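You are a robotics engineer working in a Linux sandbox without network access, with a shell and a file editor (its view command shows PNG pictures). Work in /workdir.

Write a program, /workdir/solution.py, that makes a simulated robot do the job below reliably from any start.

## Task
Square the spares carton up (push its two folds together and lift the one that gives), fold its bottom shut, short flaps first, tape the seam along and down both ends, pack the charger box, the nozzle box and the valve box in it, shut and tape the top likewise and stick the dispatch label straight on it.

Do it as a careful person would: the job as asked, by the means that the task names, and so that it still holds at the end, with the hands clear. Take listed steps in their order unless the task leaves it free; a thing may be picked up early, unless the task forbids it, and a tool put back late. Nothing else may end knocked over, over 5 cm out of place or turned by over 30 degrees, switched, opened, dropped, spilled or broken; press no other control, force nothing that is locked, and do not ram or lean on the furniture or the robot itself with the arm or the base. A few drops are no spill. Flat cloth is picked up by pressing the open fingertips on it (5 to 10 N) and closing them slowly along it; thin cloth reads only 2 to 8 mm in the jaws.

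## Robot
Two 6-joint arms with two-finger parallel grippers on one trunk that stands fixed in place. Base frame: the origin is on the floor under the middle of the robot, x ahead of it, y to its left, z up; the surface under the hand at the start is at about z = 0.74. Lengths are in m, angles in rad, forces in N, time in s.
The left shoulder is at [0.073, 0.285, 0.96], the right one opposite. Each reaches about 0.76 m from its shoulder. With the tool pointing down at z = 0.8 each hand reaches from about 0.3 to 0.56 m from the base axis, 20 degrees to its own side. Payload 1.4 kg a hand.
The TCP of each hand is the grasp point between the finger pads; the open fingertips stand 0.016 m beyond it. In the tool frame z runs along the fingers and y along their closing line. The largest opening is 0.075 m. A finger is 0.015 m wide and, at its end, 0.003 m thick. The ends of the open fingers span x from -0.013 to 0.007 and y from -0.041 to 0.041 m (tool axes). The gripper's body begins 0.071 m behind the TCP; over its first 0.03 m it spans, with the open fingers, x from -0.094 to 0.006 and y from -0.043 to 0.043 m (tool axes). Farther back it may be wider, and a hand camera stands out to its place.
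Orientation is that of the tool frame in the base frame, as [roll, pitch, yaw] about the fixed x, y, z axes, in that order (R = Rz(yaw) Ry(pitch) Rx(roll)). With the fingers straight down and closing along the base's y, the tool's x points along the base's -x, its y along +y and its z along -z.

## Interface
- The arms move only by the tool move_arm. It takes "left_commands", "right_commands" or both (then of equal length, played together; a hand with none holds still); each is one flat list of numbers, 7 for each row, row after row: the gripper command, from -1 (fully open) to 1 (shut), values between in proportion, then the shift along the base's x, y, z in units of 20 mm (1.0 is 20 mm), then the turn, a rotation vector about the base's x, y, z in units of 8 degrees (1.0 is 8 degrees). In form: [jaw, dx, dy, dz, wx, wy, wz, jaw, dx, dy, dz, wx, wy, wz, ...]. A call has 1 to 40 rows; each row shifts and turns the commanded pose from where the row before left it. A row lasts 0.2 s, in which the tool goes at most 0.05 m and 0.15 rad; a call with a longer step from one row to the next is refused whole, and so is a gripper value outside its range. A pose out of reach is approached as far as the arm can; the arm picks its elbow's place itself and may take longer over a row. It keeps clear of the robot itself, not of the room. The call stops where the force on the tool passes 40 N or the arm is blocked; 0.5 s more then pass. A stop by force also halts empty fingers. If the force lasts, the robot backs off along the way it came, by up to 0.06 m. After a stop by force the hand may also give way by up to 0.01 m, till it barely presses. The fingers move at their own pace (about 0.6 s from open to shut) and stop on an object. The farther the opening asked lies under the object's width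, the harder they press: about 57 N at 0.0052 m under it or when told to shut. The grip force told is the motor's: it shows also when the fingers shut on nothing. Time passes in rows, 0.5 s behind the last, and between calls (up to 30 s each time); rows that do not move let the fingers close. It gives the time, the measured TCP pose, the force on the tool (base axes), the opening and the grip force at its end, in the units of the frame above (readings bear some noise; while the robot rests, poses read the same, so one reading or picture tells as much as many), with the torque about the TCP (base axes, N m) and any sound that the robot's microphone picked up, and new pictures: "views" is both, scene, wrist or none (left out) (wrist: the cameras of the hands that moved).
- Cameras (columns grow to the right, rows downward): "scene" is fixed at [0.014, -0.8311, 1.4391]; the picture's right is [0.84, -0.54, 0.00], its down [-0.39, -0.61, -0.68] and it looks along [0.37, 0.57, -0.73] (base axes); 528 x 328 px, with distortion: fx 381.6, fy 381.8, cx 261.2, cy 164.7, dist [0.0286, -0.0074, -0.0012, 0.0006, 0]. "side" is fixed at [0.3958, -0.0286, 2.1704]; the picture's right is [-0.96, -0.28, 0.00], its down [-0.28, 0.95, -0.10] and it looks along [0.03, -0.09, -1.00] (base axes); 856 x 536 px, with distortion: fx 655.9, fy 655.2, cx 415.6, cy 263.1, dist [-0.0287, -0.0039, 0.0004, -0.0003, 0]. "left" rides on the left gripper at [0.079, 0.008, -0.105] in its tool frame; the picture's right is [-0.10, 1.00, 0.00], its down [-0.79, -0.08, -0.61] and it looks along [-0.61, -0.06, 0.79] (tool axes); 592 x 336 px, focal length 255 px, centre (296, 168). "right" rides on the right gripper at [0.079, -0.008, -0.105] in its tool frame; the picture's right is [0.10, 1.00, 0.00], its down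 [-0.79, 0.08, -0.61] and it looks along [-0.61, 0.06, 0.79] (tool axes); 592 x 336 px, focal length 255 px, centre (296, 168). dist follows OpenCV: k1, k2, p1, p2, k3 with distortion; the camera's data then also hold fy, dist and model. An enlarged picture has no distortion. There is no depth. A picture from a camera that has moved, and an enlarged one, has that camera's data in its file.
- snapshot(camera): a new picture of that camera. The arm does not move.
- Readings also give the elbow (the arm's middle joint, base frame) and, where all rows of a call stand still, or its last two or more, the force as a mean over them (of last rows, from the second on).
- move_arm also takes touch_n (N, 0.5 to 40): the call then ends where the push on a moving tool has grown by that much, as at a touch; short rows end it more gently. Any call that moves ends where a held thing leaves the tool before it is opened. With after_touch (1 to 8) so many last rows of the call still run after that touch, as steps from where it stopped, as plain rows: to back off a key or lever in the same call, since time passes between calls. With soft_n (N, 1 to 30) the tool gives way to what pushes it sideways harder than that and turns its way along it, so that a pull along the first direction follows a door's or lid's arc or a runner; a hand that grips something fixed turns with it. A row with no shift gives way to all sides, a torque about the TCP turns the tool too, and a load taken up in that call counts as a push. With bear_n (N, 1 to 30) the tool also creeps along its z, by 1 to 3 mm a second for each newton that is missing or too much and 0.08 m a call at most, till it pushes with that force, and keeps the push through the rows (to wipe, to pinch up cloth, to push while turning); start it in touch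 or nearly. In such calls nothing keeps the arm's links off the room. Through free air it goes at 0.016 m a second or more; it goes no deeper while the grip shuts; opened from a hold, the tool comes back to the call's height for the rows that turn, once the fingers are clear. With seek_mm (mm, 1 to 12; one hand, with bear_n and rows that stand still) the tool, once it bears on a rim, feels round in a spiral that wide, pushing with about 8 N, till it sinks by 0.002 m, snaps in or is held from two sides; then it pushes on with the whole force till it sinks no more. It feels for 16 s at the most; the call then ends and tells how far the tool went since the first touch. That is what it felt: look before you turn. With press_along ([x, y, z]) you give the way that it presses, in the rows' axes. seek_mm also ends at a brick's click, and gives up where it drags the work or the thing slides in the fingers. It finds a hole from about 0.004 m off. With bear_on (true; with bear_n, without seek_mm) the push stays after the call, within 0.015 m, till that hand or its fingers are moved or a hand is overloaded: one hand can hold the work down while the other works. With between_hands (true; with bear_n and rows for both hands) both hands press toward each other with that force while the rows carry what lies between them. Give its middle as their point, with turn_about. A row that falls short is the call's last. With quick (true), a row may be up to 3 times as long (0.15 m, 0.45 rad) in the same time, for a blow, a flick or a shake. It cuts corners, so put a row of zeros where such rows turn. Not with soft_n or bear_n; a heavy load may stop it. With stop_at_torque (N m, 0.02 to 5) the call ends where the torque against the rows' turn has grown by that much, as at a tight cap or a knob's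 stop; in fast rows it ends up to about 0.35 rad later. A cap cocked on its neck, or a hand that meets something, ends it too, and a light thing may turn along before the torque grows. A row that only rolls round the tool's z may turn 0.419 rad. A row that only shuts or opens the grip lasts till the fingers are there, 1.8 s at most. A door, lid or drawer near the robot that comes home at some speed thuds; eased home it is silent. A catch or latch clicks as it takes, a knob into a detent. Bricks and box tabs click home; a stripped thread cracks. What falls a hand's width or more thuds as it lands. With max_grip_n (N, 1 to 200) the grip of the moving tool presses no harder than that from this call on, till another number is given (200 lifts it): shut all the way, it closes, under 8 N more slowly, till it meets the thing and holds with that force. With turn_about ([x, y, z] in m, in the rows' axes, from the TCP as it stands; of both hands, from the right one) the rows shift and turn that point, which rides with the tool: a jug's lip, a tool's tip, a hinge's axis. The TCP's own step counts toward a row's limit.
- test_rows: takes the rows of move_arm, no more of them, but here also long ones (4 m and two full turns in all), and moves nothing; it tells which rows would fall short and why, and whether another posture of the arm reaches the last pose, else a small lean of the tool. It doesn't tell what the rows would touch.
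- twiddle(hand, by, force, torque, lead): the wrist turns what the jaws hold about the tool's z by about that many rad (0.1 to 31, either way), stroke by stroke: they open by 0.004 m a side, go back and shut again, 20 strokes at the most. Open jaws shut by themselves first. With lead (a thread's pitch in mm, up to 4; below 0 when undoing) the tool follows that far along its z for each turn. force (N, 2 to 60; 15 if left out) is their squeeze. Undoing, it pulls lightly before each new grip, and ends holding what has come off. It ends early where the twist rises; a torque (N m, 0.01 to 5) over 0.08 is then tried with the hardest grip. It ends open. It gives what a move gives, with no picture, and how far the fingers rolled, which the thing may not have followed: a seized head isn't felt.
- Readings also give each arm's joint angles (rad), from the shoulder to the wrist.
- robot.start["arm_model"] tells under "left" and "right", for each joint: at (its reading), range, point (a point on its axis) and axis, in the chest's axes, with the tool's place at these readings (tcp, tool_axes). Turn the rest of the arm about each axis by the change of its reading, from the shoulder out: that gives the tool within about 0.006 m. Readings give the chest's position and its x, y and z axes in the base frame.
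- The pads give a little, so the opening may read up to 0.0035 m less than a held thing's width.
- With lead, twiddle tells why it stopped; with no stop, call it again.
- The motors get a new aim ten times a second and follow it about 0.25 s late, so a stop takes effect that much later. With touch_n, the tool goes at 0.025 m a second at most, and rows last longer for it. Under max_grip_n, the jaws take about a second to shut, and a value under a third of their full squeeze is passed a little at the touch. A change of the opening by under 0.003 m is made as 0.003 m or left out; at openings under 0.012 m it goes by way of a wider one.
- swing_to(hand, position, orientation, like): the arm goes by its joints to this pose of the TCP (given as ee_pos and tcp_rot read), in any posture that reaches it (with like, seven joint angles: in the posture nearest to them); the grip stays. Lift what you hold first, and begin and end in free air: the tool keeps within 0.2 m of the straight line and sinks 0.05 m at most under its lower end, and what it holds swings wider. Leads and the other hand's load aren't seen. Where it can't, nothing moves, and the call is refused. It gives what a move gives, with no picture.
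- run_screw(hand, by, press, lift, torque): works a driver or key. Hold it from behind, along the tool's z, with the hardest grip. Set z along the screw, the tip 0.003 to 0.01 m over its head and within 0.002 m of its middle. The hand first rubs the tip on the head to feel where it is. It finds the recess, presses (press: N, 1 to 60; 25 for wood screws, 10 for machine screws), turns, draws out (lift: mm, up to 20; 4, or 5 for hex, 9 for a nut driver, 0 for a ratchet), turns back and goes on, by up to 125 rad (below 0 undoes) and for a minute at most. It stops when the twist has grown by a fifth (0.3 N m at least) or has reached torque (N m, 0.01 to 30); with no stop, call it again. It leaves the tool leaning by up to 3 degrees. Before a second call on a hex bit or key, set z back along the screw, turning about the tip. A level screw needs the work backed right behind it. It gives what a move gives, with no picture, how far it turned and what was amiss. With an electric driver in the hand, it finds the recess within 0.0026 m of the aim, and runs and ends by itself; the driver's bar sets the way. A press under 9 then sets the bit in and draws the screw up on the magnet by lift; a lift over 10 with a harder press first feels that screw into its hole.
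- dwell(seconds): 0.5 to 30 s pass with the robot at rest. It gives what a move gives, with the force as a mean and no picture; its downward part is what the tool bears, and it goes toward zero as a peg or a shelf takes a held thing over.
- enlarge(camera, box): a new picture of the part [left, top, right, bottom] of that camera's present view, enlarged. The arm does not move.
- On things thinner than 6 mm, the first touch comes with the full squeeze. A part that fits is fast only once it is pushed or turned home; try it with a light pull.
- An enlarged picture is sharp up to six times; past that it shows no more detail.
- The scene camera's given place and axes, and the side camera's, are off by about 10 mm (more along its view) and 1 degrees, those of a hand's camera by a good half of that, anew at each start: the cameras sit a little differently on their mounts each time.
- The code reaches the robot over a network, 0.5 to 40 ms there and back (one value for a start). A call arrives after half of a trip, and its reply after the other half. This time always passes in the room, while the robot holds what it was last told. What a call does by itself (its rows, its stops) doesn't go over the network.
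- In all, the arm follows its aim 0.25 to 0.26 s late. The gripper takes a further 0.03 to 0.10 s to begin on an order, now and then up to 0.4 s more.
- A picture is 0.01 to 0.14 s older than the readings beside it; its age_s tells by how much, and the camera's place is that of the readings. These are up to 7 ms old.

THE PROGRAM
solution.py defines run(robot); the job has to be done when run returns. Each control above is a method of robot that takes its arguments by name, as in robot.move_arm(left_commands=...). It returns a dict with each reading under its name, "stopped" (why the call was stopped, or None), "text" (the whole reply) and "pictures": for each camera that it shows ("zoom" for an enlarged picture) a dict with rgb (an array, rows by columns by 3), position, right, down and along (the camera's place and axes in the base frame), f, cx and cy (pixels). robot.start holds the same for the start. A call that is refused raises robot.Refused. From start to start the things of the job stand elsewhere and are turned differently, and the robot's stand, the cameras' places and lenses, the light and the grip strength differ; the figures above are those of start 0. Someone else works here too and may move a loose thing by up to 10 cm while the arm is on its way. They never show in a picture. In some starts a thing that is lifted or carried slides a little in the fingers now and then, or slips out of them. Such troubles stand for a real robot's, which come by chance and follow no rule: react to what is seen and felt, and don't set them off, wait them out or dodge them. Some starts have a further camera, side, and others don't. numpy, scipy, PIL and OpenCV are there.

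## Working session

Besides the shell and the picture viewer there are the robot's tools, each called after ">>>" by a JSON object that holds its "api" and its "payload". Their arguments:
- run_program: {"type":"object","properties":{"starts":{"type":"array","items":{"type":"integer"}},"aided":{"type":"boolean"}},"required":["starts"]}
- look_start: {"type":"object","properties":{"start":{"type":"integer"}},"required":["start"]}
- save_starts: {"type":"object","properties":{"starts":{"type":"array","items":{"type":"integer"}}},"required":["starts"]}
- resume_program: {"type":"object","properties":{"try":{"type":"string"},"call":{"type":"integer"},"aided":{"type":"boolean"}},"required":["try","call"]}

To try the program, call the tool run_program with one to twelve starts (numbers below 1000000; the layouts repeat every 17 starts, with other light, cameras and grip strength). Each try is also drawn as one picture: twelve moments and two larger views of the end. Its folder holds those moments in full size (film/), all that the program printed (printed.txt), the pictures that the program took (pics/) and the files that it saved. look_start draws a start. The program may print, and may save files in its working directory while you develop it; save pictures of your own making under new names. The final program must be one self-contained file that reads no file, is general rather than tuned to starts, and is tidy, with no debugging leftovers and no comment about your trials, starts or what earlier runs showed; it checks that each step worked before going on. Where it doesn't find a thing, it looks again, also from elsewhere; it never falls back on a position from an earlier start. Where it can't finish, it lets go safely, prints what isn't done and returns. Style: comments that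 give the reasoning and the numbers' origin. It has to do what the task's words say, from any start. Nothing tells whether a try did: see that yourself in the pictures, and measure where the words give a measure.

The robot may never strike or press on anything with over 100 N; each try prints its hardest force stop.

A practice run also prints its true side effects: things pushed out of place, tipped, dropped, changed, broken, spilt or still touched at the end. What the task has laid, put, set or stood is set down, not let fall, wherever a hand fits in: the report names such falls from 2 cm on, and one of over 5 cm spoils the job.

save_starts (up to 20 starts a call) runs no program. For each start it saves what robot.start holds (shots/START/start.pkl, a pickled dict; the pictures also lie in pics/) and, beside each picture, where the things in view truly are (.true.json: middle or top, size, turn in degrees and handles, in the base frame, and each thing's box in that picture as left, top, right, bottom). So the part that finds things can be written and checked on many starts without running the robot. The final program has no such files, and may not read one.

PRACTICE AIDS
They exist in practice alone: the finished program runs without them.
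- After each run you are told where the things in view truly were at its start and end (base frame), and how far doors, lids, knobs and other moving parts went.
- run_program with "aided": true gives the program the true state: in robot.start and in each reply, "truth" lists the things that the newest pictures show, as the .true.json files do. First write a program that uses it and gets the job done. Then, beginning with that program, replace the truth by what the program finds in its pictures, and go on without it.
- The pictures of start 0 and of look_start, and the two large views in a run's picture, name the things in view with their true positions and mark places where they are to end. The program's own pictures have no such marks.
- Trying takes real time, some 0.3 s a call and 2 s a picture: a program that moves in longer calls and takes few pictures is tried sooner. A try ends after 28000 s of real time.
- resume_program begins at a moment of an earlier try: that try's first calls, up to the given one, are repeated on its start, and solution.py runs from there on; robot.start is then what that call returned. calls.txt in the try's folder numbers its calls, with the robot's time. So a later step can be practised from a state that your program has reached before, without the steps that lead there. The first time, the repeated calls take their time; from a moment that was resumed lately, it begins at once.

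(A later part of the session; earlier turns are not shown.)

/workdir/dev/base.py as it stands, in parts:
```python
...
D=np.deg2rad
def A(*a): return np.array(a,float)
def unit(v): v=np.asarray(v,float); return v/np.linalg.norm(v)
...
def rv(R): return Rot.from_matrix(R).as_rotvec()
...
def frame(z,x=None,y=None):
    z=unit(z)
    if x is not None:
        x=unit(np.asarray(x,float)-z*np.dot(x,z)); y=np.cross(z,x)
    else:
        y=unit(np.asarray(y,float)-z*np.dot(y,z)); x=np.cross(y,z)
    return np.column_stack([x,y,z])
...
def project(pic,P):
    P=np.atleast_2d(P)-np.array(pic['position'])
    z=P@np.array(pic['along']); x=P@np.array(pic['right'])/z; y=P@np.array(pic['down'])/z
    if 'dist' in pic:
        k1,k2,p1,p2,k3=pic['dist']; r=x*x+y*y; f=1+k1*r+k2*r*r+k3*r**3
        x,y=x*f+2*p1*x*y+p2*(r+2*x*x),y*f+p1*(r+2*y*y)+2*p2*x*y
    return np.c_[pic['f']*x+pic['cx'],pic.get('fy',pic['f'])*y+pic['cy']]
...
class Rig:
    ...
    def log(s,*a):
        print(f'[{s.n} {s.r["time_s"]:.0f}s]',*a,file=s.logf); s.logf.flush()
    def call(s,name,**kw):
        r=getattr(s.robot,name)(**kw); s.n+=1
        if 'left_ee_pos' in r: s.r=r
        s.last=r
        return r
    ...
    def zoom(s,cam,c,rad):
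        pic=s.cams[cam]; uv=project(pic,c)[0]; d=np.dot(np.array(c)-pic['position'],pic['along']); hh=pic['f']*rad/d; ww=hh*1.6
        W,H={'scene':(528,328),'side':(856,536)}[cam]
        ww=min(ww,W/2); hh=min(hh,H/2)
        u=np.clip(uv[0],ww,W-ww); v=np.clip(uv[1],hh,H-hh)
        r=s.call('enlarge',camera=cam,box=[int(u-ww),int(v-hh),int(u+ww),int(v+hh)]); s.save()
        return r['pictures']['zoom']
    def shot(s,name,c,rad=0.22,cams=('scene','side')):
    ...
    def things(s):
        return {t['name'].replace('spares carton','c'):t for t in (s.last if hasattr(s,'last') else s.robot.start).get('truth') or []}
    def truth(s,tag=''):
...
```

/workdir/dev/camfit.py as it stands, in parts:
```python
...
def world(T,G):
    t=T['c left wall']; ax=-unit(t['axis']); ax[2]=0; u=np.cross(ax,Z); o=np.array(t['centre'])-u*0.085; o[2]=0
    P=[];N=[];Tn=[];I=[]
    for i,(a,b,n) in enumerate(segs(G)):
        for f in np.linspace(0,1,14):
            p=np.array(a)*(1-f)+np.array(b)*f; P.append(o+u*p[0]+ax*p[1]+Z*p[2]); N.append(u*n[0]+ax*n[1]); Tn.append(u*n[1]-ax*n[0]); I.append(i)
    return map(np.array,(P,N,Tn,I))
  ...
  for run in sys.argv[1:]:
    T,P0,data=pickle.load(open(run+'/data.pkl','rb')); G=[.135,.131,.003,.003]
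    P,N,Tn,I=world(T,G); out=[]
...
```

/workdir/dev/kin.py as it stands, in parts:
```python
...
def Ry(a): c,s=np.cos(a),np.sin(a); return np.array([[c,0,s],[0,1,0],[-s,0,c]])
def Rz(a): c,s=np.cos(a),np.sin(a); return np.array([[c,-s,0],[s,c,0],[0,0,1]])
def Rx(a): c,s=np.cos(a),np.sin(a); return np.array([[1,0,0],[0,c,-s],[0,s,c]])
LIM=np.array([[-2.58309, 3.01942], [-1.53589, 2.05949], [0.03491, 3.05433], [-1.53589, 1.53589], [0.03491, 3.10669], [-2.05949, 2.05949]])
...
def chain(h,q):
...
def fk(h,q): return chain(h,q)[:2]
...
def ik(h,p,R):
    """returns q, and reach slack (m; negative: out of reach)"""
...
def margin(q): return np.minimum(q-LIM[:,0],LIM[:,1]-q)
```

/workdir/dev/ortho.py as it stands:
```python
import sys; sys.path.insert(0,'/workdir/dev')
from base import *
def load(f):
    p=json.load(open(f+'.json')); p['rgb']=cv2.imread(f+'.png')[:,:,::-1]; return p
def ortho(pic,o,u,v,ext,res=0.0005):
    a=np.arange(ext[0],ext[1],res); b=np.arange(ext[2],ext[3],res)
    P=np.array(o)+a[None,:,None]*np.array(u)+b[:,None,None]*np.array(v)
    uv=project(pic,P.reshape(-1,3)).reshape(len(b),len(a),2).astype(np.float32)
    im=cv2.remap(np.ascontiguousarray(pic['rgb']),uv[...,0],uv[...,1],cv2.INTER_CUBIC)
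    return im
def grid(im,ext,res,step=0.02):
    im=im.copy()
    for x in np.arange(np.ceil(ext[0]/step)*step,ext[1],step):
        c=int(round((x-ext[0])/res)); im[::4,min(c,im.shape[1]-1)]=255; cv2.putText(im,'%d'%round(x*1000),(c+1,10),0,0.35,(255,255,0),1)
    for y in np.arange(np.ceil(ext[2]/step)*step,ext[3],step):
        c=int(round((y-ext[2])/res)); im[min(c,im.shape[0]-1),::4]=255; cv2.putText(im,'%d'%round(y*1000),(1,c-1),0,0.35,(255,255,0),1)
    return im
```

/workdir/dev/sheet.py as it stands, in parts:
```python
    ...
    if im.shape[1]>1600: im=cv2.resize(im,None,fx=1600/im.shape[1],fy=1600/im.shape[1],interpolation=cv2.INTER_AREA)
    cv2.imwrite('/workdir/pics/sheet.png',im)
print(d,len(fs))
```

```bash
cd /workdir && cat > dev/calfit.py <<'EOF'
import sys; sys.path.insert(0,'/workdir/dev')
from base import *
import kin
from camfit import world
from scipy.optimize import least_squares
def gtorque(h,q):
    p,R,pts,ax=kin.chain(h,q)
    coms=[(1,(pts[1]+pts[2])/2,1.3),(2,(pts[2]+pts[3])/2,1.0),(3,pts[3]*.5+pts[4]*.5,0.45),(4,pts[4]+R[:,2]*0.02,0.4),(5,pts[4]+R[:,2]*0.08+R[:,0]*.005,0.7)]
    t=np.zeros(6)
    for j in range(6):
        for l,c,m in coms:
            if l>=j: t[j]+=ax[j]@np.cross(c-pts[j],-Z*9.8*m)
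    return t
def camof(h,q,pic,x,dq,tg):
    p,R=kin.fk(h,q); C=Rot.from_matrix(np.column_stack([pic['right'],pic['down'],pic['along']])).as_matrix()
    o=R.T@(pic['position']-p); C=R.T@C
    qq=q+x[:6]+x[12:18]*tg+x[18:24]*np.sign(dq)+x[24:30]*np.tanh(tg/.1)+x[30:36]*(q-A(.3,.2,1.7,1,1.5,0))
    p,R=kin.fk(h,qq); C=R@Rot.from_rotvec(x[9:12]).as_matrix()@C
    return dict(pic,position=p+R@(o+x[6:9])+x[36:39],right=C[:,0],down=C[:,1],along=C[:,2])
sets=[]
for run in ['runs/007_start10','runs/007_start9','runs/007_start27']:
    T,out=pickle.load(open(run+'/meas.pkl','rb'))
    for h in('right','left'):
        o=[]
        for (hh,q,dq,pic,uv,n,idx,x,sd),d in zip(out,pickle.load(open(run+'/data.pkl','rb'))[2]):
            if hh==h: q=kin.ik(h,*d[2])[0]; o.append((q,dq,{k:v for k,v in pic.items() if k!='rgb'},uv,n,idx,gtorque(h,q)))
        sets.append((run,h,T,o))
def fit(T,h,o,use,G=None):
    sig=np.r_[[.03]*6,[.004]*3,[.01]*3,[.01]*6,[.01]*6,[.01]*6,[.02]*6,[.005]*3]
    m=np.zeros(39,bool); m[:12]=1
    for u in use: m[{'flex':slice(12,18),'dir':slice(18,24),'lash':slice(24,30),'gain':slice(30,36),'base':slice(36,39)}[u]]=1
    def f(y):
        x=np.zeros(39); x[m]=y[:m.sum()]
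        P=list(world(T,y[-4:] if G is None else G))[0]
        return np.r_[np.concatenate([((project(camof(h,q,pic,x,dq,tg),P[idx])-uv)*n).sum(1) for q,dq,pic,uv,n,idx,tg in o]),(x/sig)[m]*1.0]
    r=least_squares(f,np.r_[np.zeros(m.sum()),[.135,.131,.003,.003]],loss='soft_l1',f_scale=0.5,x_scale=.01)
    x=np.zeros(39); x[m]=r.x[:m.sum()]
    return x,r.x[-4:],np.median(np.abs(r.fun))*1.48
if __name__=='__main__':
  for run,h,T,o in sets:
    print(run,h)
    for use in([],['flex'],['dir'],['lash'],['gain'],['base'],['flex','lash','dir','gain','base']):
        x,G,e=fit(T,h,o,use); print('  ',use,'%.2f'%e,np.round(G*1e3,1))
        if len(use)!=1: print('    off',np.round(np.degrees(x[:6]),1),'cam',np.round(x[6:9]*1e3,1),np.round(np.degrees(x[9:12]),1))
        if len(use)>1: print('    flex',np.round(x[12:18]*1e3,1),'dir',np.round(x[18:24]*1e3,1),'lash',np.round(x[24:30]*1e3,1),'gain',np.round(x[30:36]*1e3,1),np.round(x[36:]*1e3,1))
EOF
time python3 dev/calfit.py
```

```text
runs/007_start10 right
   [] 1.41 [  143.1 -1278.7   -10.8    -4.2]
    off [-0.5  0.7 -2.8  4.4 -0.8 -1.2] cam [ 2.4  2.  -9.3] [ 0.2  0.8 -0.3]
   ['flex'] 0.75 [142.2 603.7 -10.2  -3. ]
   ['dir'] 1.10 [ 142.7 -340.4   -9.8   -2.4]
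   ['lash'] 1.11 [142.1 -59.6  -9.9  -3.3]
   ['gain'] 0.64 [ 142.1 -127.3  -10.2   -2.5]
   ['base'] 0.89 [ 136.6 6380.1   12.7   -9.9]
   ['flex', 'lash', 'dir', 'gain', 'base'] 0.34 [140.7  76.1  -7.9  -1. ]
    off [-0.6  3.  -2.2  3.1 -0.8 -1.4] cam [ 6.3  2.8 -8.4] [ 0.3 -0.1 -0.2]
    flex [ -0.   -4.9   0.6   0.2 -13.4   0.3] dir [-1.  -1.6 -1.3 -0.7  1.  -1.6] lash [ 0.   1.7 -1.6  2.   3.   2.8] gain [-4.2 38.  16.8  6.5  4.2  1. ] [3.2 1.2 0.6]
runs/007_start10 left
   [] 1.07 [139.  178.2   0.5  -6.3]
    off [-1.1  0.4  0.3  1.6 -0.1  2.1] cam [ 0.2 -5.5  3.4] [-0.5 -0.3  0.1]
   ['flex'] 0.96 [139.5  62.3   0.1  -7.6]
   ['dir'] 0.71 [139.4  96.3   3.   -9.1]
   ['lash'] 1.08 [139.  295.5   0.4  -5.8]
   ['gain'] 0.85 [142.1 178.2  10.9 -28.8]
   ['base'] 0.85 [138.2 104.8  -1.   -3.5]
   ['flex', 'lash', 'dir', 'gain', 'base'] 0.52 [  141.9 10151.1   -54.4    40.2]
    off [ 0.  -7.1  3.   2.6  0.1  2.7] cam [ 3.5 -3.4  1. ] [ 0.1 -0.1  0. ]
    flex [ -0.   17.8 -12.6  17.1   9.9  -0.5] dir [-2.2 -0.5 -0.2 -1.6  0.3  0.2] lash [  0.   -1.8   1.7   0.4  -0.8 -27.7] gain [   5.2 -101.7   26.8   19.3   -0.3   -1.9] [ 7.1 62.  -0.2]
runs/007_start9 right
   [] 0.96 [136.6 229.9   1.7  -0.8]
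    off [-0.5  0.3  0.3 -2.2 -0.8 -0.7] cam [11.3 -3.3 -7.5] [-0.4 -0.5  0.1]
   ['flex'] 0.80 [136.2 643.    1.    3.1]
   ['dir'] 0.84 [136.3 480.6   1.5   1. ]
   ['lash'] 0.96 [ 136.4 -261.1    1.8    0. ]
   ['gain'] 0.72 [ 135.6 -493.6    0.4    4.7]
   ['base'] 0.77 [138.6 451.8  -4.1   0.9]
   ['flex', 'lash', 'dir', 'gain', 'base'] 0.50 [139.8 260.5  -4.9  -0. ]
    off [-0.3  0.1 -1.9 -1.9 -0.9 -0.2] cam [ 8.6 -0.5 -0.4] [-0.  -0.3  0. ]
    flex [ 0.   1.7  2.4 -4.9 13.3  0.2] dir [-3.2  0.6 -0.1 -1.4 -1.2 -1.7] lash [ 0.   0.2 -1.6  2.5  1.2  2.1] gain [-0.7 -2.6 13.9  3.2  9.3  0.8] [-14.9   0.7   6. ]
runs/007_start9 left
   [] 0.90 [138.8 -56.4  -1.   -4.9]
    off [-1.1  0.2  0.8  1.4 -0.5 -3.2] cam [ 0.1 -0.2  1.8] [-0.3  0.9  0.1]
   ['flex'] 0.86 [  138.4 -1174.9     2.1    -7.9]
   ['dir'] 0.76 [138.5 128.8  -2.9  -0.6]
   ['lash'] 0.81 [138.1 114.3   1.6  -5.3]
   ['gain'] 0.83 [142.2 178.    8.  -27.5]
   ['base'] 0.84 [137.8 139.4   4.6  -9.8]
   ['flex', 'lash', 'dir', 'gain', 'base'] 0.47 [138.3 165.8 -10.1   5.4]
    off [-0.6  0.   0.2  1.9 -0.4 -2.9] cam [1.2 0.8 8.1] [-0.   1.   0.1]
    flex [ 0.  -0.1 -0.4  9.3 44.9 -0.5] dir [-2.9  0.3  0.7 -1.7  0.1 -0.8] lash [  0.    0.1   0.3   4.2   3.6 -18.8] gain [ 9.2  5.6  3.8  3.8 17.8 -0.5] [ 6.2 15.9  2.1]
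runs/007_start27 right
   [] 1.27 [142.5 178.5  -7.3  -5.7]
    off [-0.9  0.6 -2.3  4.1 -0.8 -0.6] cam [-2.3  1.9  6.2] [ 0.4  0.4 -0.8]
   ['flex'] 0.79 [141.6 642.5  -8.   -3.3]
   ['dir'] 0.98 [141.7 179.6  -7.7  -2.3]
   ['lash'] 1.25 [141.7  28.6  -6.   -5.8]
   ['gain'] 0.64 [  141.4 -1470.7    -8.9    -2.3]
   ['base'] 0.89 [ 136.9 -206.4   -1.     2.9]
   ['flex', 'lash', 'dir', 'gain', 'base'] 0.39 [140.7  17.7  -9.9   0.6]
    off [-0.7  3.5 -2.7  4.3 -0.8 -1.1] cam [-1.   3.1  7.5] [ 0.3 -0.  -0.2]
    flex [  0.   -6.4  -1.3  -2.6 -10.7  -0. ] dir [-1.7 -1.4 -1.5 -1.2  0.9 -1.6] lash [ 0.   1.7 -1.7  1.7  2.6 -0.6] gain [-5.3 38.1  9.  -6.3  2.6  1.2] [ 0.5  2.3 -2.7]
runs/007_start27 left
   [] 1.15 [138.4 -32.6   0.6  -5.5]
    off [-1.1  0.3  0.2  1.7 -0.2  1.9] cam [-2.3  0.4 -3.7] [-0.1 -1.  -0.1]
   ['flex'] 1.05 [ 139.1 -339.5    0.4   -7.4]
   ['dir'] 0.67 [138.7 -58.3   2.1  -6.1]
   ['lash'] 1.13 [138.5 743.6   0.9  -5.8]
   ['gain'] 0.73 [ 141.4 -618.4   12.7  -28.4]
   ['base'] 0.75 [137.6 387.4  10.8 -13.5]
   ['flex', 'lash', 'dir', 'gain', 'base'] 0.44 [141.7 383.    9.5 -23.2]
    off [ 0.2 -6.6  1.5  2.5 -0.1  2.8] cam [ 0.3  1.  -3.4] [ 0.3 -0.7 -0.2]
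    flex [  0.   19.2 -10.1  18.2   8.1  -0.5] dir [-2.4 -0.6 -0.  -0.6 -0.1  1.2] lash [  0.   -1.8   1.5  -0.4  -0.5 -25.5] gain [   0.3 -113.    35.    25.4   -6.9   -1.1] [4.4 3.1 7.5]
real	1m12.226s
user	2m8.333s
sys	0m0.100s
```

```bash
cd /workdir && ls runs/005_start10/pics; python3 - <<'EOF'
import sys; sys.path.insert(0,'/workdir/dev')
from ortho import *
p=load('runs/005_start10/pics/005_zoom') if os.path.exists('runs/005_start10/pics/005_zoom.png') else None
import glob
fs=sorted(glob.glob('runs/005_start10/pics/*zoom.png')); p=load(fs[1][:-4])
ext=[-0.05,0.45,-0.17,0.17]
im=ortho(p,(0.445,-0.015,0.752),(0,-1,0),(-1,0,0),ext,0.0004)
cv2.imwrite('pics/sheet.png',grid(im,ext,0.0004,0.05)[:,:,::-1])
d=im[...,0].astype(float)-im[...,1]
def edges(v,o):
    m=v>0; i=np.where(m[1:]!=m[:-1])[0]; return np.round((o+(i+.5)*.0004)*1e3,1)
for y in(-.1,0,.1): print('row',y,edges(d[int((y-ext[2])/.0004)-5:][:10].mean(0),ext[0]))
for x in(.05,.12,.2,.3,.38): print('col',x,edges(d[:,int((x-ext[0])/.0004)-5:][:,:10].mean(1),ext[2]))
p=load('runs/002_start16/pics/002_zoom')
ext=[-0.18,0.18,-0.1,0.1]; a=D(4)
ims=[grid(ortho(p,(0.557,-0.485,z),(np.cos(a),np.sin(a),0),(np.sin(a),-np.cos(a),0),ext,0.0003),ext,0.0003) for z in(0.794,)]
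cv2.imwrite('pics/gun.png',np.vstack(ims)[:,:,::-1])
EOF
```

```text
000_left.json
000_left.png
000_right.json
000_right.png
000_scene.json
000_scene.png
000_side.json
000_side.png
005_zoom.json
005_zoom.png
006_zoom.json
006_zoom.png
007_zoom.json
007_zoom.png
008_zoom.json
008_zoom.png
016_zoom.json
016_zoom.png
017_zoom.json
017_zoom.png
row -0.1 [-49.4   1.  409.4]
row 0 [-27.4  -1.8]
row 0.1 [  3.4 411. ]
col 0.05 [-138.2  134.6]
col 0.12 [-139.   134.2]
col 0.2 [-139.4  137.8]
col 0.3 [-139.4  137. ]
col 0.38 [-139.8  136.6]
```

View /workdir/pics/sheet.png

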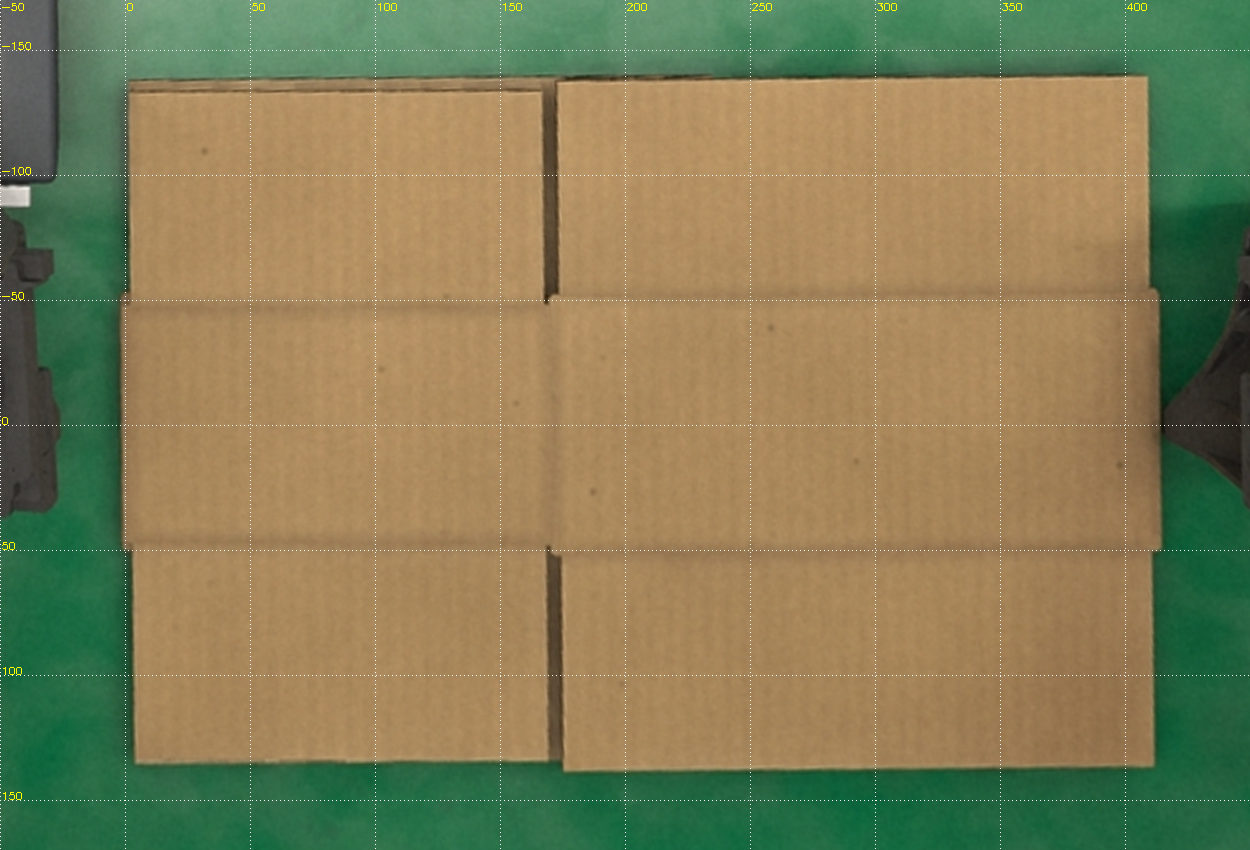

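View /workdir/pics/gun.png

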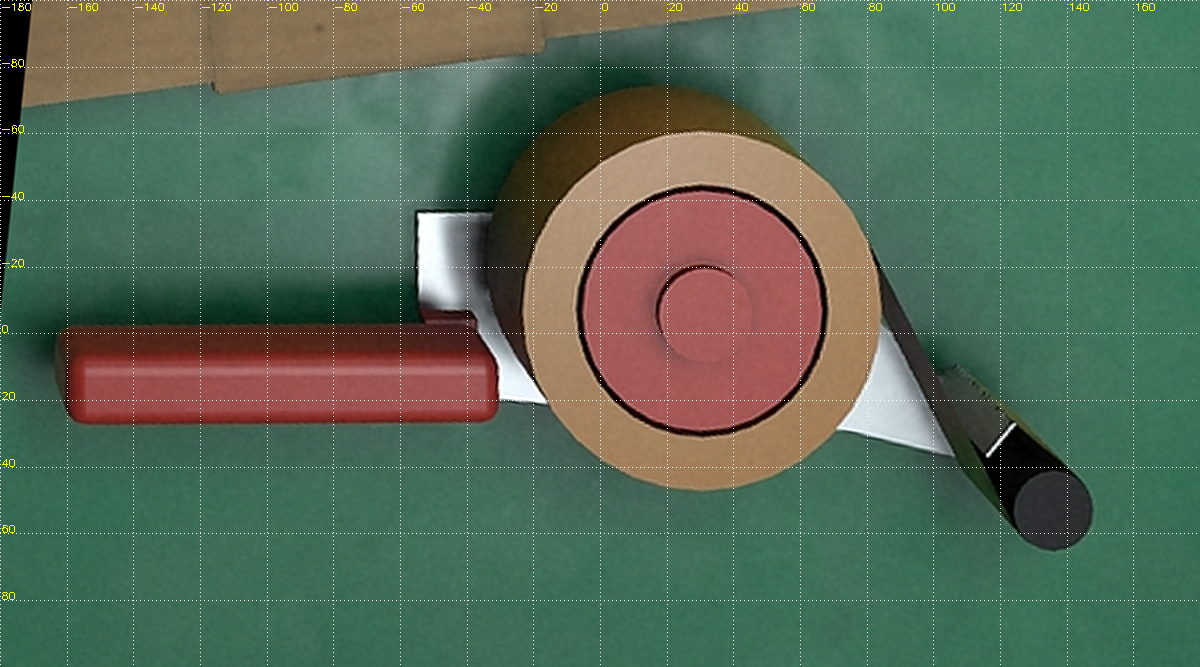

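```bash
cd /workdir
sed -i 's/G=\[.135,.131,.003,.003\]/G=[.138,.134,.002,.002]/' dev/camfit.py; python3 dev/camfit.py runs/007_start10 runs/007_start9 runs/007_start27 >/dev/null
cat > dev/calfit2.py <<'EOF'
import sys; sys.path.insert(0,'/workdir/dev')
from base import *
import kin
from camfit import world
from calfit import sets,gtorque
from scipy.optimize import least_squares
def fkx(h,q,dp,dr):
    """dp: (7,3) origin errors before each joint and at the tool; dr: (7,3) small turns there"""
    sg=1 if h=='right' else -1
    E=Rot.from_rotvec(dr).as_matrix()
    p=A(.06,-sg*.3,.96)+dp[0]; R=E[0]@kin.Rz(sg*q[0])
    p=p+R@(A(.02,0,0)+dp[1]); R=R@E[1]@kin.Ry(q[1])
    p=p+R@(A(0,0,.264)+dp[2]); R=R@E[2]@kin.Ry(q[2]-np.pi/2)
    p=p+R@(A(.245,0,.06)+dp[3]); R=R@E[3]@kin.Ry(q[3])
    p=p+R@(A(.074,0,0)+dp[4]); R=R@E[4]@kin.Rz(-sg*(q[4]-np.pi/2))
    p=p+R@dp[5]; R=R@E[5]@kin.Rx(sg*q[5])
    return p+R@A(.1663,0,-.044),R@kin.TOOL
NAMES=dict(off=(6,.04),cp=(3,.005),cr=(3,.01),flex=(6,.005),dir=(6,.005),lash=(6,.005),gain=(6,.02),dp=(18,.003),dr=(18,.01),f=(1,.01),sin=(6,.01),cos=(6,.01),k1=(1,.02))
def unpack(y,use):
    x={k:np.zeros(n) for k,(n,s) in NAMES.items()}; i=0
    for k in use: n,s=NAMES[k]; x[k]=y[i:i+n]*s; i+=n
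    return x
def camof(h,q,pic,x,dq,tg,o,C):
    qq=q+x['off']+x['flex']*tg+x['dir']*np.sign(dq)+x['lash']*np.tanh(tg/.1)+x['gain']*(q-A(.3,.2,1.7,1,1.5,0))+x['sin']*np.sin(q)+x['cos']*np.cos(q)
    p,R=fkx(h,qq,x['dp'].reshape(6,3),x['dr'].reshape(6,3)); C=R@Rot.from_rotvec(x['cr']).as_matrix()@C
    return dict(pic,position=p+R@(o+x['cp']),right=C[:,0],down=C[:,1],along=C[:,2],f=pic['f']*(1+x['f'][0]),dist=[x['k1'][0],0,0,0,0])
def fit(T,h,o,use):
    P=list(world(T,[.138,.134,.002,.002]))[0]; oc=[]
    for q,dq,pic,*_ in o:
        p,R=kin.fk(h,q); oc.append((R.T@(pic['position']-p),R.T@Rot.from_matrix(np.column_stack([pic['right'],pic['down'],pic['along']])).as_matrix()))
    def f(y):
        x=unpack(y,use)
        return np.r_[np.concatenate([((project(camof(h,q,pic,x,dq,tg,*c),P[idx])-uv)*n).sum(1) for (q,dq,pic,uv,n,idx,tg),c in zip(o,oc)]),y*0.7]
    r=least_squares(f,np.zeros(sum(NAMES[k][0] for k in use)),loss='soft_l1',f_scale=0.7,max_nfev=12)
    return unpack(r.x,use),np.median(np.abs(r.fun))*1.48
if __name__=='__main__':
  B=['off','cp','cr','dir']
  for run,h,T,o in sets[:4]:
    print(run,h,end=' ')
    for use in([],['flex'],['lash'],['gain'],['dp'],['dr'],['f','k1'],['sin','cos']):
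        x,e=fit(T,h,o,B+use); print(use,'%.2f'%e,end=' ')
    x,e=fit(T,h,o,B+['flex','lash','dp','dr','f','k1']); print('all %.2f'%e)
    for k in B+['flex','lash','dp','dr','f','k1']: print('   ',k,np.round(x[k]*1e3).astype(int))
EOF
time python3 dev/calfit2.py
```

```text
runs/007_start10 right [] 1.22 ['flex'] 0.95 ['lash'] 0.92 ['gain'] 0.86 ['dp'] 0.65 ['dr'] 0.82 ['f', 'k1'] 1.17 ['sin', 'cos'] 0.85 all 0.42
    off [ -4   3  15  34 -11 -17]
    cp [ 5  3 -6]
    cr [ 3 -2 -3]
    dir [-3 -1 -1 -1  0 -2]
    flex [ 0  0 -1  4  1  0]
    lash [ 0  0  0  1  3 -1]
    dp [ 9  0 -2 -2  0 -2  0  0  0  3  0  1 -1  0  1 -2  1  1]
    dr [ -7 -24   0   0   0   0   3   1  -2  -2   2  -2  -2   3   1  -1   2   1]
    f [8]
    k1 [6]
runs/007_start10 left [] 0.83 ['flex'] 0.82 ['lash'] 0.76 ['gain'] 0.74 ['dp'] 0.61 ['dr'] 0.55 ['f', 'k1'] 0.78 ['sin', 'cos'] 0.72 all 0.45
    off [-6  6  7 27 -2 42]
    cp [ 2 -4  2]
    cr [-1 -9  0]
    dir [-3 -1  0  0 -1  0]
    flex [0 1 0 0 0 0]
    lash [ 0  0  0 -1  1 -1]
    dp [ 5  0  0  0  0  0  0  0  1  1  0  1  0  0 -1  1  0 -1]
    dr [ 12 -18   0  -1   0   0   2   0   0   0   2  -1  -1   1   0  -3   0   0]
    f [3]
    k1 [-4]
runs/007_start9 right [] 0.89 ['flex'] 0.81 ['lash'] 0.87 ['gain'] 0.75 ['dp'] 0.70 ['dr'] 0.75 ['f', 'k1'] 0.90 ['sin', 'cos'] 0.77 all 0.44
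    off [ -1  23 -13 -40 -17  -1]
    cp [ 7 -1 -3]
    cr [-3 -4  0]
    dir [-3  0  0 -1 -1 -2]
    flex [0 0 1 1 2 0]
    lash [ 0  0  0  2  2 -1]
    dp [-9  1 -1 -3  0 -1  1  0 -3 -1  0 -1 -1  0  0 -1 -1  0]
    dr [ -9 -21   0   2   1   0  -3  -1  -3  -1  -2  -1   0  -2   1   0   1   1]
    f [6]
    k1 [2]
runs/007_start9 left [] 0.93 ['flex'] 0.88 ['lash'] 0.83 ['gain'] 0.85 ['dp'] 0.66 ['dr'] 0.60 ['f', 'k1'] 0.94 ['sin', 'cos'] 0.82 all 0.41
    off [-13  19  -8  34  -5 -39]
    cp [3 1 1]
    cr [ 4 16  1]
    dir [-3  0  0 -1 -1  0]
    flex [ 0  0 -1 -1 10  0]
    lash [  0   0   0   4   1 -10]
    dp [ 4  1  0 -1  0  0  1  0  3  0  0  1 -4  0 -2  1  1 -2]
    dr [ 24 -16   1  -3   1   1   3  -1  -7  -1   2  -7  -1   0   0   2  -5   0]
    f [11]
    k1 [-1]
real	0m28.621s
user	0m53.786s
sys	0m0.096s
```

```bash
cd /workdir && python3 - <<'EOF'
import sys; sys.path.insert(0,'/workdir/dev')
from calfit2 import *
cal={}
for run,h,T,o in sets[:4]:
    x,e=fit(T,h,o,['off','cp','cr','dir','dp','dr']); cal[(int(run.split('start')[1]),h)]=x; print(run,h,e)
pickle.dump(cal,open('dev/cal.pkl','wb'))
EOF
cat > dev/rig2.py <<'EOF'
from base import *
import kin
def fkx(h,q,x):
    sg=1 if h=='right' else -1
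    q=q+x['off']; dp=x['dp'].reshape(6,3)
    if 'E' not in x: x['E']=Rot.from_rotvec(x['dr'].reshape(6,3)).as_matrix()
    E=x['E']
    p=A(.06,-sg*.3,.96)+dp[0]; R=E[0]@kin.Rz(sg*q[0])
    p=p+R@(A(.02,0,0)+dp[1]); R=R@E[1]@kin.Ry(q[1])
    p=p+R@(A(0,0,.264)+dp[2]); R=R@E[2]@kin.Ry(q[2]-np.pi/2)
    p=p+R@(A(.245,0,.06)+dp[3]); R=R@E[3]@kin.Ry(q[3])
    p=p+R@(A(.074,0,0)+dp[4]); R=R@E[4]@kin.Rz(-sg*(q[4]-np.pi/2))
    p=p+R@dp[5]; R=R@E[5]@kin.Rx(sg*q[5])
    return p+R@A(.1663,0,-.044),R@kin.TOOL
LAG=A(.006,.013,.013,.017,.017,.016)
KP=A(80,80,80,10,10,10)
class Rig2(Rig):
    def __init__(s,robot,layout,state=None):
        s.des=None
        Rig.__init__(s,robot,state)
        cal=pickle.load(open('/workdir/dev/cal.pkl','rb')); s.cal={h:cal[(layout,h)] for h in s.cmd}
        if s.des is None:
            s.des={h:s.true(h) for h in s.cmd}; s.dir={h:np.zeros(6) for h in s.cmd}; s.bias={h:np.zeros(6) for h in s.cmd}
            s.qd={h:s.qm(h) for h in s.cmd}; s.load={h:None for h in s.cmd}
    def save(s):
        pickle.dump({k:getattr(s,k) for k in('cmd','jaw','mem','cams','model','n','des','dir','bias','qd','load')},open(f'state_{s.n}.pkl','wb'))
    def qm(s,h): return kin.ik(h,*s.pose(h))[0]
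    def true(s,h): return fkx(h,s.qm(h),s.cal[h])
    def toq(s,h,p,R):
        pr,Rr=p,R
        for _ in range(3):
            q,sl=kin.ik(h,pr,Rr); pt,Rt=fkx(h,q,s.cal[h]); pn,Rn=kin.fk(h,q); pr=p+pn-pt; Rr=R@Rt.T@Rn
        return kin.ik(h,pr,Rr)
    def show(s,h,tag=''):
        p,R=s.true(h); c,C=s.des[h]
        s.log(tag,h[0],p,'err',np.round((p-c)*1e3).astype(int),'deg',np.round(np.degrees(rv(R@C.T)),1),'F',np.round(s.r[h+'_ft_force']).astype(int),'w%.1f'%(s.r[h+'_gripper_width']*1e3),'q',np.round(s.q(h),2))
    def qcmd(s,h,q):
        q2=q+LAG*s.dir[h]+s.bias[h]
        if s.load[h] is not None:
            m,c=s.load[h]; p,R,pts,ax=kin.chain(h,q)
            q2=q2+np.einsum('ij,ij->i',ax,np.cross(p+R@c-pts,Z*9.8*m))/KP
        return np.clip(q2,kin.LIM[:,0]+.005,kin.LIM[:,1]-.005)
    def move(s,left=None,right=None,v=0.15,w=0.6,hold=0,tag='',joint=False,quiet=False,**kw):
        way={h:(x if isinstance(x,list) else [x]) for h,x in(('left',left),('right',right)) if x is not None}
        n=max(len(x) for x in way.values()); path={h:[] for h in way}
        cur={h:s.des[h] for h in way}; jaw=dict(s.jaw); warn=set()
        for i in range(n):
            seg={}; k=1
            for h,x in way.items():
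                t=x[min(i,len(x)-1)]
                p=cur[h][0] if t[0] is None else np.array(t[0],float); R=cur[h][1] if t[1] is None else t[1]
                if len(t)>2 and t[2] is not None: jaw[h]=t[2]
                seg[h]=(cur[h],(p,R),p-cur[h][0],rv(R@cur[h][1].T)); cur[h]=(p,R)
                k=max(k,int(np.ceil(max(np.linalg.norm(seg[h][2])/(v*.2),np.linalg.norm(seg[h][3])/(w*.2))-1e-6)))
            for h in way:
                a,b,dp,dr=seg[h]
                if joint: qa,qb=s.toq(h,*a)[0],s.toq(h,*b)[0]
                for j in range(1,k+1):
                    if joint: q=qa+(qb-qa)*j/k; pose=fkx(h,q,s.cal[h])
                    else:
                        pose=(a[0]+dp*j/k,Rot.from_rotvec(dr*j/k).as_matrix()@a[1]); q,sl=s.toq(h,*pose)
                        if sl<0: warn.add(h+' reach')
                    for jj in np.where(kin.margin(q)<0)[0]: warn.add(f'{h} J{jj+1}')
                    path[h].append((q,pose,jaw[h]))
        if warn: s.log('WARN',warn)
        for h in way: path[h]+=[path[h][-1]]*hold
        rows={h:[] for h in way}; st=[]; cmd=dict(s.cmd)
        for i in range(len(next(iter(path.values())))):
            d={}
            for h in way:
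                q,pose,jw=path[h][i]
                s.dir[h]=np.clip(s.dir[h]+(q-s.qd[h])/0.003,-1,1); s.qd[h]=q
                p,R=kin.fk(h,s.qcmd(h,q)); d[h]=(p-cmd[h][0],rv(R@cmd[h][1].T))
            k=int(np.ceil(max(1,*[max(np.linalg.norm(a)/.049,np.linalg.norm(b)/.148) for a,b in d.values()])))
            for j in range(k):
                for h in way:
                    rows[h].append([path[h][i][2],*(d[h][0]/k/.02),*(d[h][1]/k/D(8))])
                    cmd[h]=(cmd[h][0]+d[h][0]/k,Rot.from_rotvec(d[h][1]/k).as_matrix()@cmd[h][1])
                st.append(dict(cmd))
        m=len(st)
        for a in range(0,m,40):
            r=s.call('move_arm',**{h+'_commands':[float(x) for row in rows[h][a:a+40] for x in row] for h in way},**kw)
            for h in way: s.cmd[h]=st[min(a+40,m)-1][h]; s.jaw[h]=rows[h][min(a+40,m)-1][0]; s.des[h]=cur[h]
            extra=[l for l in r['text'].split('\n') if not l.startswith(('left_','right_','time_s','chest','left joints','right joints'))]
            if extra: s.log('TEXT',extra)
            if r['stopped']:
                s.log('STOP',r['stopped'])
                for h in way: s.cmd[h]=s.pose(h); s.des[h]=s.true(h); s.qd[h]=s.qm(h); s.dir[h]*=0
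                break
        if not quiet:
            for h in way: s.show(h,tag)
        s.save()
        return r
    def trim(s,*hs):
        for h in hs: s.bias[h]=s.bias[h]-(s.qm(h)-s.qd[h])
        for h in hs:
            e=s.qd[h]-s.qm(h); flip=(np.abs(e)>0.004)&(e*s.dir[h]<0)
            s.dir[h][flip]=np.sign(e[flip]); s.bias[h][flip]-=e[flip]*0.5
        return s.move(**{h:(None,None) for h in hs},tag='trim')
    def park(s,h,q=(-.7,-.3,2.0,1.2,1.57,0)): s.move(**{h:fkx(h,np.array(q),s.cal[h])},joint=True,v=0.2,w=0.7,quiet=True)
EOF
cat > solution.py <<'EOF'
import sys; sys.path.insert(0,'/workdir/dev')
from rig2 import *
def run(robot):
    g=Rig2(robot,10); h='right'
    t=g.things()['red tape gun']; a=D(t['yaw']); f=A(np.cos(a),np.sin(a),0); l=np.cross(-Z,f); c=np.array(t['centre'])
    gp=c-0.068*f+0.0175*l; gp[2]=0.764; R=frame(-Z,x=-f)
    g.move(right=(gp+Z*0.12,R,-0.5),joint=True,v=0.2)
    g.shot('above',c,0.18,('side','right'))
    g.move(right=(gp+Z*0.03,R)); g.trim(h)
    g.move(right=(gp,R),v=0.05)
    g.move(right=(gp,R,1),hold=5)
    g.shot('grip',c,0.18,('side','right'))
    g.move(right=(gp+Z*0.12,R),v=0.08)
    g.shot('lift',c+Z*0.1,0.18)
    g.log(g.things()['red tape gun'], g.qm(h)-g.qd[h])
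    g.load[h]=(0.35,A(-0.07,0,0))
    R2=frame(X,x=Z); p=A(0.445,-0.33,1.03)
    g.move(right=(p,R2),joint=True)
    g.shot('up',p-Z*0.1,0.2)
    g.log(g.things()['red tape gun'], g.qm(h)-g.qd[h])
EOF
```

```text
runs/007_start10 right 0.47658036428236134
runs/007_start10 left 0.44968597905413676
runs/007_start9 right 0.47635857766583517
runs/007_start9 left 0.40917594001170665
```

>>> {"api": "run_program", "payload": {"starts": [10], "aided": true}}

```text
start 10: the program ran to its end; ended at 16 s after 15 calls; force stops 0; side effects: spares gun is still touched; picture: runs/008_start10/film.png
truly, at the start (base frame, m): spares carton middle [0.445, -0.135, 0.742], turned -90.0 degrees; charger box middle [0.581, 0.213, 0.76], turned -68.0 degrees; spares carton inside top [0.4, -0.135, 0.828], turned -90.0 degrees; nozzle box middle [0.454, 0.089, 0.756], turned -167.0 degrees; valve box middle [0.403, 0.227, 0.758], turned -20.0 degrees; dispatch label middle [0.58, 0.07, 0.815], turned -90.0 degrees; spares carton front bottom flap middle [0.351, -0.135, 0.742], turned to 0.0 degrees (shut 90.0, open 0.0); spares carton left bottom flap middle [0.355, -0.1, 0.749], turned to 0.0 degrees (shut 90.0, open 0.0); spares carton back bottom flap middle [0.351, -0.305, 0.752], turned to 0.0 degrees (shut 90.0, open 0.0); spares carton left wall middle [0.445, -0.1, 0.749], turned to 2.0 degrees (shut 90.0, open 0.0); spares carton back wall middle [0.445, -0.305, 0.752], turned to 178.0 degrees (shut 90.0, open 0.0); spares carton front top flap middle [0.539, -0.135, 0.742], turned to 0.0 degrees (shut 90.0, open 0.0); spares carton left top flap middle [0.535, -0.1, 0.749], turned to 0.0 degrees (shut 90.0, open 0.0); spares carton back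 top flap middle [0.539, -0.305, 0.752], turned to 0.0 degrees (shut 90.0, open 0.0); label feeder middle [0.606, 0.07, 0.777], turned -90.0 degrees; red tape gun middle [0.479, -0.576, 0.769], turned 10.0 degrees
truly, at the end (base frame, m): spares carton middle [0.445, -0.135, 0.742], turned -90.0 degrees; charger box middle [0.581, 0.213, 0.76], turned -68.0 degrees; spares carton inside top [0.4, -0.135, 0.828], turned -90.0 degrees; nozzle box middle [0.454, 0.089, 0.756], turned -167.0 degrees; valve box middle [0.403, 0.227, 0.758], turned -20.0 degrees; dispatch label middle [0.58, 0.07, 0.815], turned -90.0 degrees; red tape gun middle [0.445, -0.315, 0.94], turned 87.0 degrees; spares carton back wall middle [0.445, -0.305, 0.752], turned to 178.0 degrees (shut 90.0, open 0.0); spares carton right top flap middle [0.535, -0.34, 0.745], turned to -0.0 degrees (shut 90.0, open 0.0); spares carton back top flap middle [0.539, -0.305, 0.752], turned to 0.0 degrees (shut 90.0, open 0.0); spares carton back bottom flap middle [0.351, -0.305, 0.752], turned to 0.0 degrees (shut 90.0, open 0.0); spares carton front top flap middle [0.539, -0.135, 0.742], turned to 0.0 degrees (shut 90.0, open 0.0); spares carton front bottom flap middle [0.351, -0.135, 0.742], turned to 0.0 degrees (shut 90.0, open 0.0); spares carton left wall middle [0.445, -0.1, 0.749], turned to 2.0 degrees (shut 90.0, open 0.0); spares carton left top flap middle [0.535, -0.1, 0.749], turned to 0.0 degrees (shut 90.0, open 0.0); spares carton left bottom flap middle [0.355, -0.1, 0.749], turned to 0.0 degrees (shut 90.0, open 0.0)
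truly, parts that move: spares carton front bottom flap turns from 90 (shut) to 0 (open) degrees: 0 at the start, 0 to 0 on the way, 0 at the end; spares carton left bottom flap turns from 90 (shut) to 0 (open) degrees: 0 at the start, 0 to 0 on the way, 0 at the end; spares carton back bottom flap turns from 90 (shut) to 0 (open) degrees: 0 at the start, 0 to 0 on the way, 0 at the end; spares carton left wall turns from 90 (shut) to 0 (open) degrees: 2 at the start, 2 to 2 on the way, 2 at the end; spares carton back wall turns from 90 (shut) to 0 (open) degrees: 178 at the start, 178 to 178 on the way, 178 at the end; spares carton front top flap turns from 90 (shut) to 0 (open) degrees: 0 at the start, 0 to 0 on the way, 0 at the end; spares carton left top flap turns from 90 (shut) to 0 (open) degrees: 0 at the start, 0 to 0 on the way, 0 at the end; spares carton back top flap turns from 90 (shut) to 0 (open) degrees: 0 at the start, 0 to 0 on the way, 0 at the end
```

```bash
cd /workdir; dev/l 2
```

```text
/workdir/runs/008_start10 4
[1 3s]  r [ 0.409 -0.605  0.887] err [-6  0  3] deg [-0.3  0.5 -1.3] F [-8  4 -1] w55.9 q [-0.65  0.94  0.84  1.33  1.6  -0.8 ]
[3 3s] T above c:[0.445, -0.135, 0.742] y-90 t0 red tape gun:[0.479, -0.576, 0.769] y10 t0 rw:2 rbf:-0 rtf:-0 bw:178 bbf:0 btf:0
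[4 4s]  r [ 0.408 -0.607  0.797] err [-7 -2  3] deg [-0.1  0.9  0.1] F [ 1 -1  1] w55.9 q [-0.66  1.01  1.07  1.04  1.6  -0.82]
[5 5s] trim r [ 0.42  -0.606  0.795] err [ 5 -1  1] deg [-0.3 -1.1 -0.2] F [-5  4  1] w55.9 q [-0.65  1.01  1.07  1.01  1.58 -0.81]
[6 6s]  r [ 0.419 -0.603  0.764] err [4 2 0] deg [ 0.1 -1.  -0.5] F [ 0 -1  2] w55.9 q [-0.65  1.05  1.11  0.92  1.57 -0.8 ]
[7 8s]  r [ 0.418 -0.604  0.764] err [3 1 0] deg [-0.2 -0.9 -0.6] F [-3 -2  4] w22.0 q [-0.65  1.05  1.11  0.92  1.58 -0.8 ]
[9 8s] T grip c:[0.445, -0.135, 0.742] y-90 t0 red tape gun:[0.479, -0.574, 0.769] y8 t0 rw:2 rbf:-0 rtf:-0 bw:178 bbf:0 btf:0
[10 10s]  r [ 0.414 -0.6    0.855] err [ -1   6 -29] deg [ 2.   2.2 -1. ] F [ 0  0 -6] w21.7 q [-0.64  1.01  0.84  1.31  1.58 -0.79]
[12 10s] T lift c:[0.445, -0.135, 0.742] y-90 t0 red tape gun:[0.476, -0.57, 0.852] y9 t4 rw:2 rbf:-0 rtf:-0 bw:178 bbf:0 btf:0
[12 10s] {'name': 'red tape gun', 'centre': [0.476, -0.57, 0.852], 'size': [0.307, 0.125, 0.058], 'yaw': 9.0, 'tilt': 4, 'foot_top_z': [0.811, 0.893], 'handles': [[0.386, -0.601, 0.857]]} [ 0.004  0.056  0.016 -0.02  -0.006  0.022]
[12 10s] WARN {'right J6'}
[13 16s]  r [ 0.447 -0.365  0.989] err [  2 -35 -41] deg [61.1  3.9 -1.2] F [ 4 -1 -7] w21.7 q [-0.14  0.12  2.88 -1.4   1.42 -2.06]
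[15 16s] T up c:[0.445, -0.135, 0.742] y-90 t0 red tape gun:[0.445, -0.315, 0.94] y87 t89 rw:2 bw:178 rtf:-0 btf:0 rbf:-0 bbf:0 ftf:0 fbf:0 lw:2
[15 16s] {'name': 'red tape gun', 'centre': [0.445, -0.315, 0.94], 'size': [0.307, 0.125, 0.058], 'yaw': 87.0, 'tilt': 89, 'foot_top_z': [0.811, 1.069], 'handles': [[0.442, -0.389, 1.0]]} [ 0.003  0.021 -0.     0.046 -0.012  1.057]
```

View /workdir/pics/sheet.png

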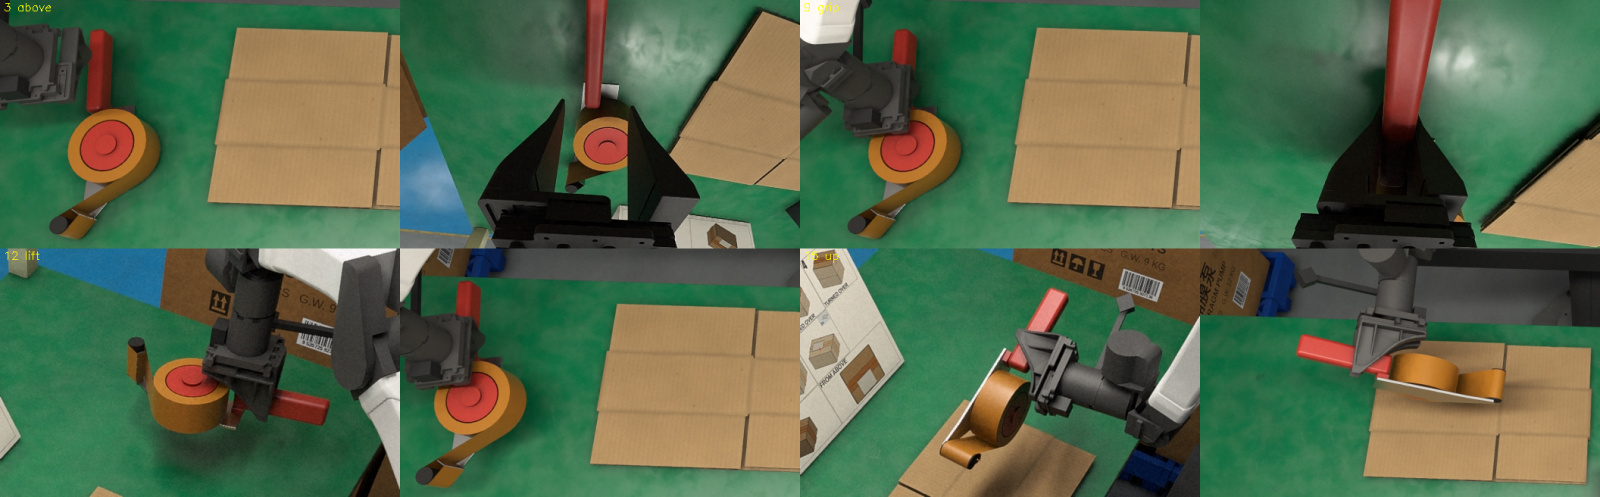

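```bash
cd /workdir && cat >> dev/rig2.py <<'EOF'
ROLLER=A(0.136,0.053,0)
def gunR(lead,lean):
    """gun axes (f,l,axis) for travel direction lead (horizontal); lean 0: points down, 90: points against the travel"""
    lead=unit(lead); f=-Z*np.cos(D(lean))-lead*np.sin(D(lean)); l=lead*np.cos(D(lean))-Z*np.sin(D(lean))
    return np.column_stack([f,l,np.cross(f,l)])
def guntool(g,roller,G):
    gp,T=g.mem['grip']; return (np.asarray(roller)+G@(gp-ROLLER),G@T)
def gunnow(g):
    gp,T=g.mem['grip']; p,R=g.true('right'); G=R@T.T; return p+G@(ROLLER-gp),G
def pickgun(g,beta=25,f0=-0.058):
    h='right'
    t=g.things()['red tape gun']; a=D(t['yaw']); f=A(np.cos(a),np.sin(a),0); l=np.cross(-Z,f); c=np.array(t['centre'])
    G=np.column_stack([f,l,-Z]); gp=A(f0,0.0175,0.004); b=D(beta); T=frame(A(np.sin(b),0,np.cos(b)),x=-X)
    g.mem['grip']=(gp,T); p=c+G@gp; R=G@T; g.mem['gunhome']=(p,R)
    g.move(right=(p-R[:,2]*0.1,R,-0.5),joint=True,v=0.2)
    g.move(right=(p-R[:,2]*0.03,R)); g.move(right=(p,R),v=0.05)
    g.move(right=(p,R,1),hold=5)
    g.load[h]=(0.55,T.T@(A(0.015,0,0)-gp))
    g.move(right=(p+Z*0.12,R),v=0.08)
EOF
cat > solution.py <<'EOF'
import sys; sys.path.insert(0,'/workdir/dev')
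from rig2 import *
def run(robot):
    g=Rig2(robot,10); h='right'
    pickgun(g); g.log(g.qm(h)-g.qd[h])
    lead=A(-1,0,0); G=gunR(lead,10); r=A(0.55,-0.28,0.754+0.012)
    g.move(right=guntool(g,r+Z*0.1,G),joint=True); g.log(g.qm(h)-g.qd[h])
    g.move(right=guntool(g,r+Z*0.02,G),v=0.08); g.log(g.qm(h)-g.qd[h],gunnow(g)[0])
    g.shot('above',r+Z*0.05,0.12,('scene','side','right'))
    g.log(g.things()['red tape gun'])
    g.move(right=guntool(g,r-Z*0.015,G),v=0.03); g.log(gunnow(g)[0])
    for i in range(3):
        r=r+lead*0.04
        g.move(right=guntool(g,r-Z*0.015,gunR(lead,10+10*i)),v=0.03); g.log(gunnow(g)[0]); g.truth()
    g.shot('drag',r+Z*0.03,0.1,('scene','side','right'))
    g.log(g.things().keys())
EOF
```

```text
(no output)
```

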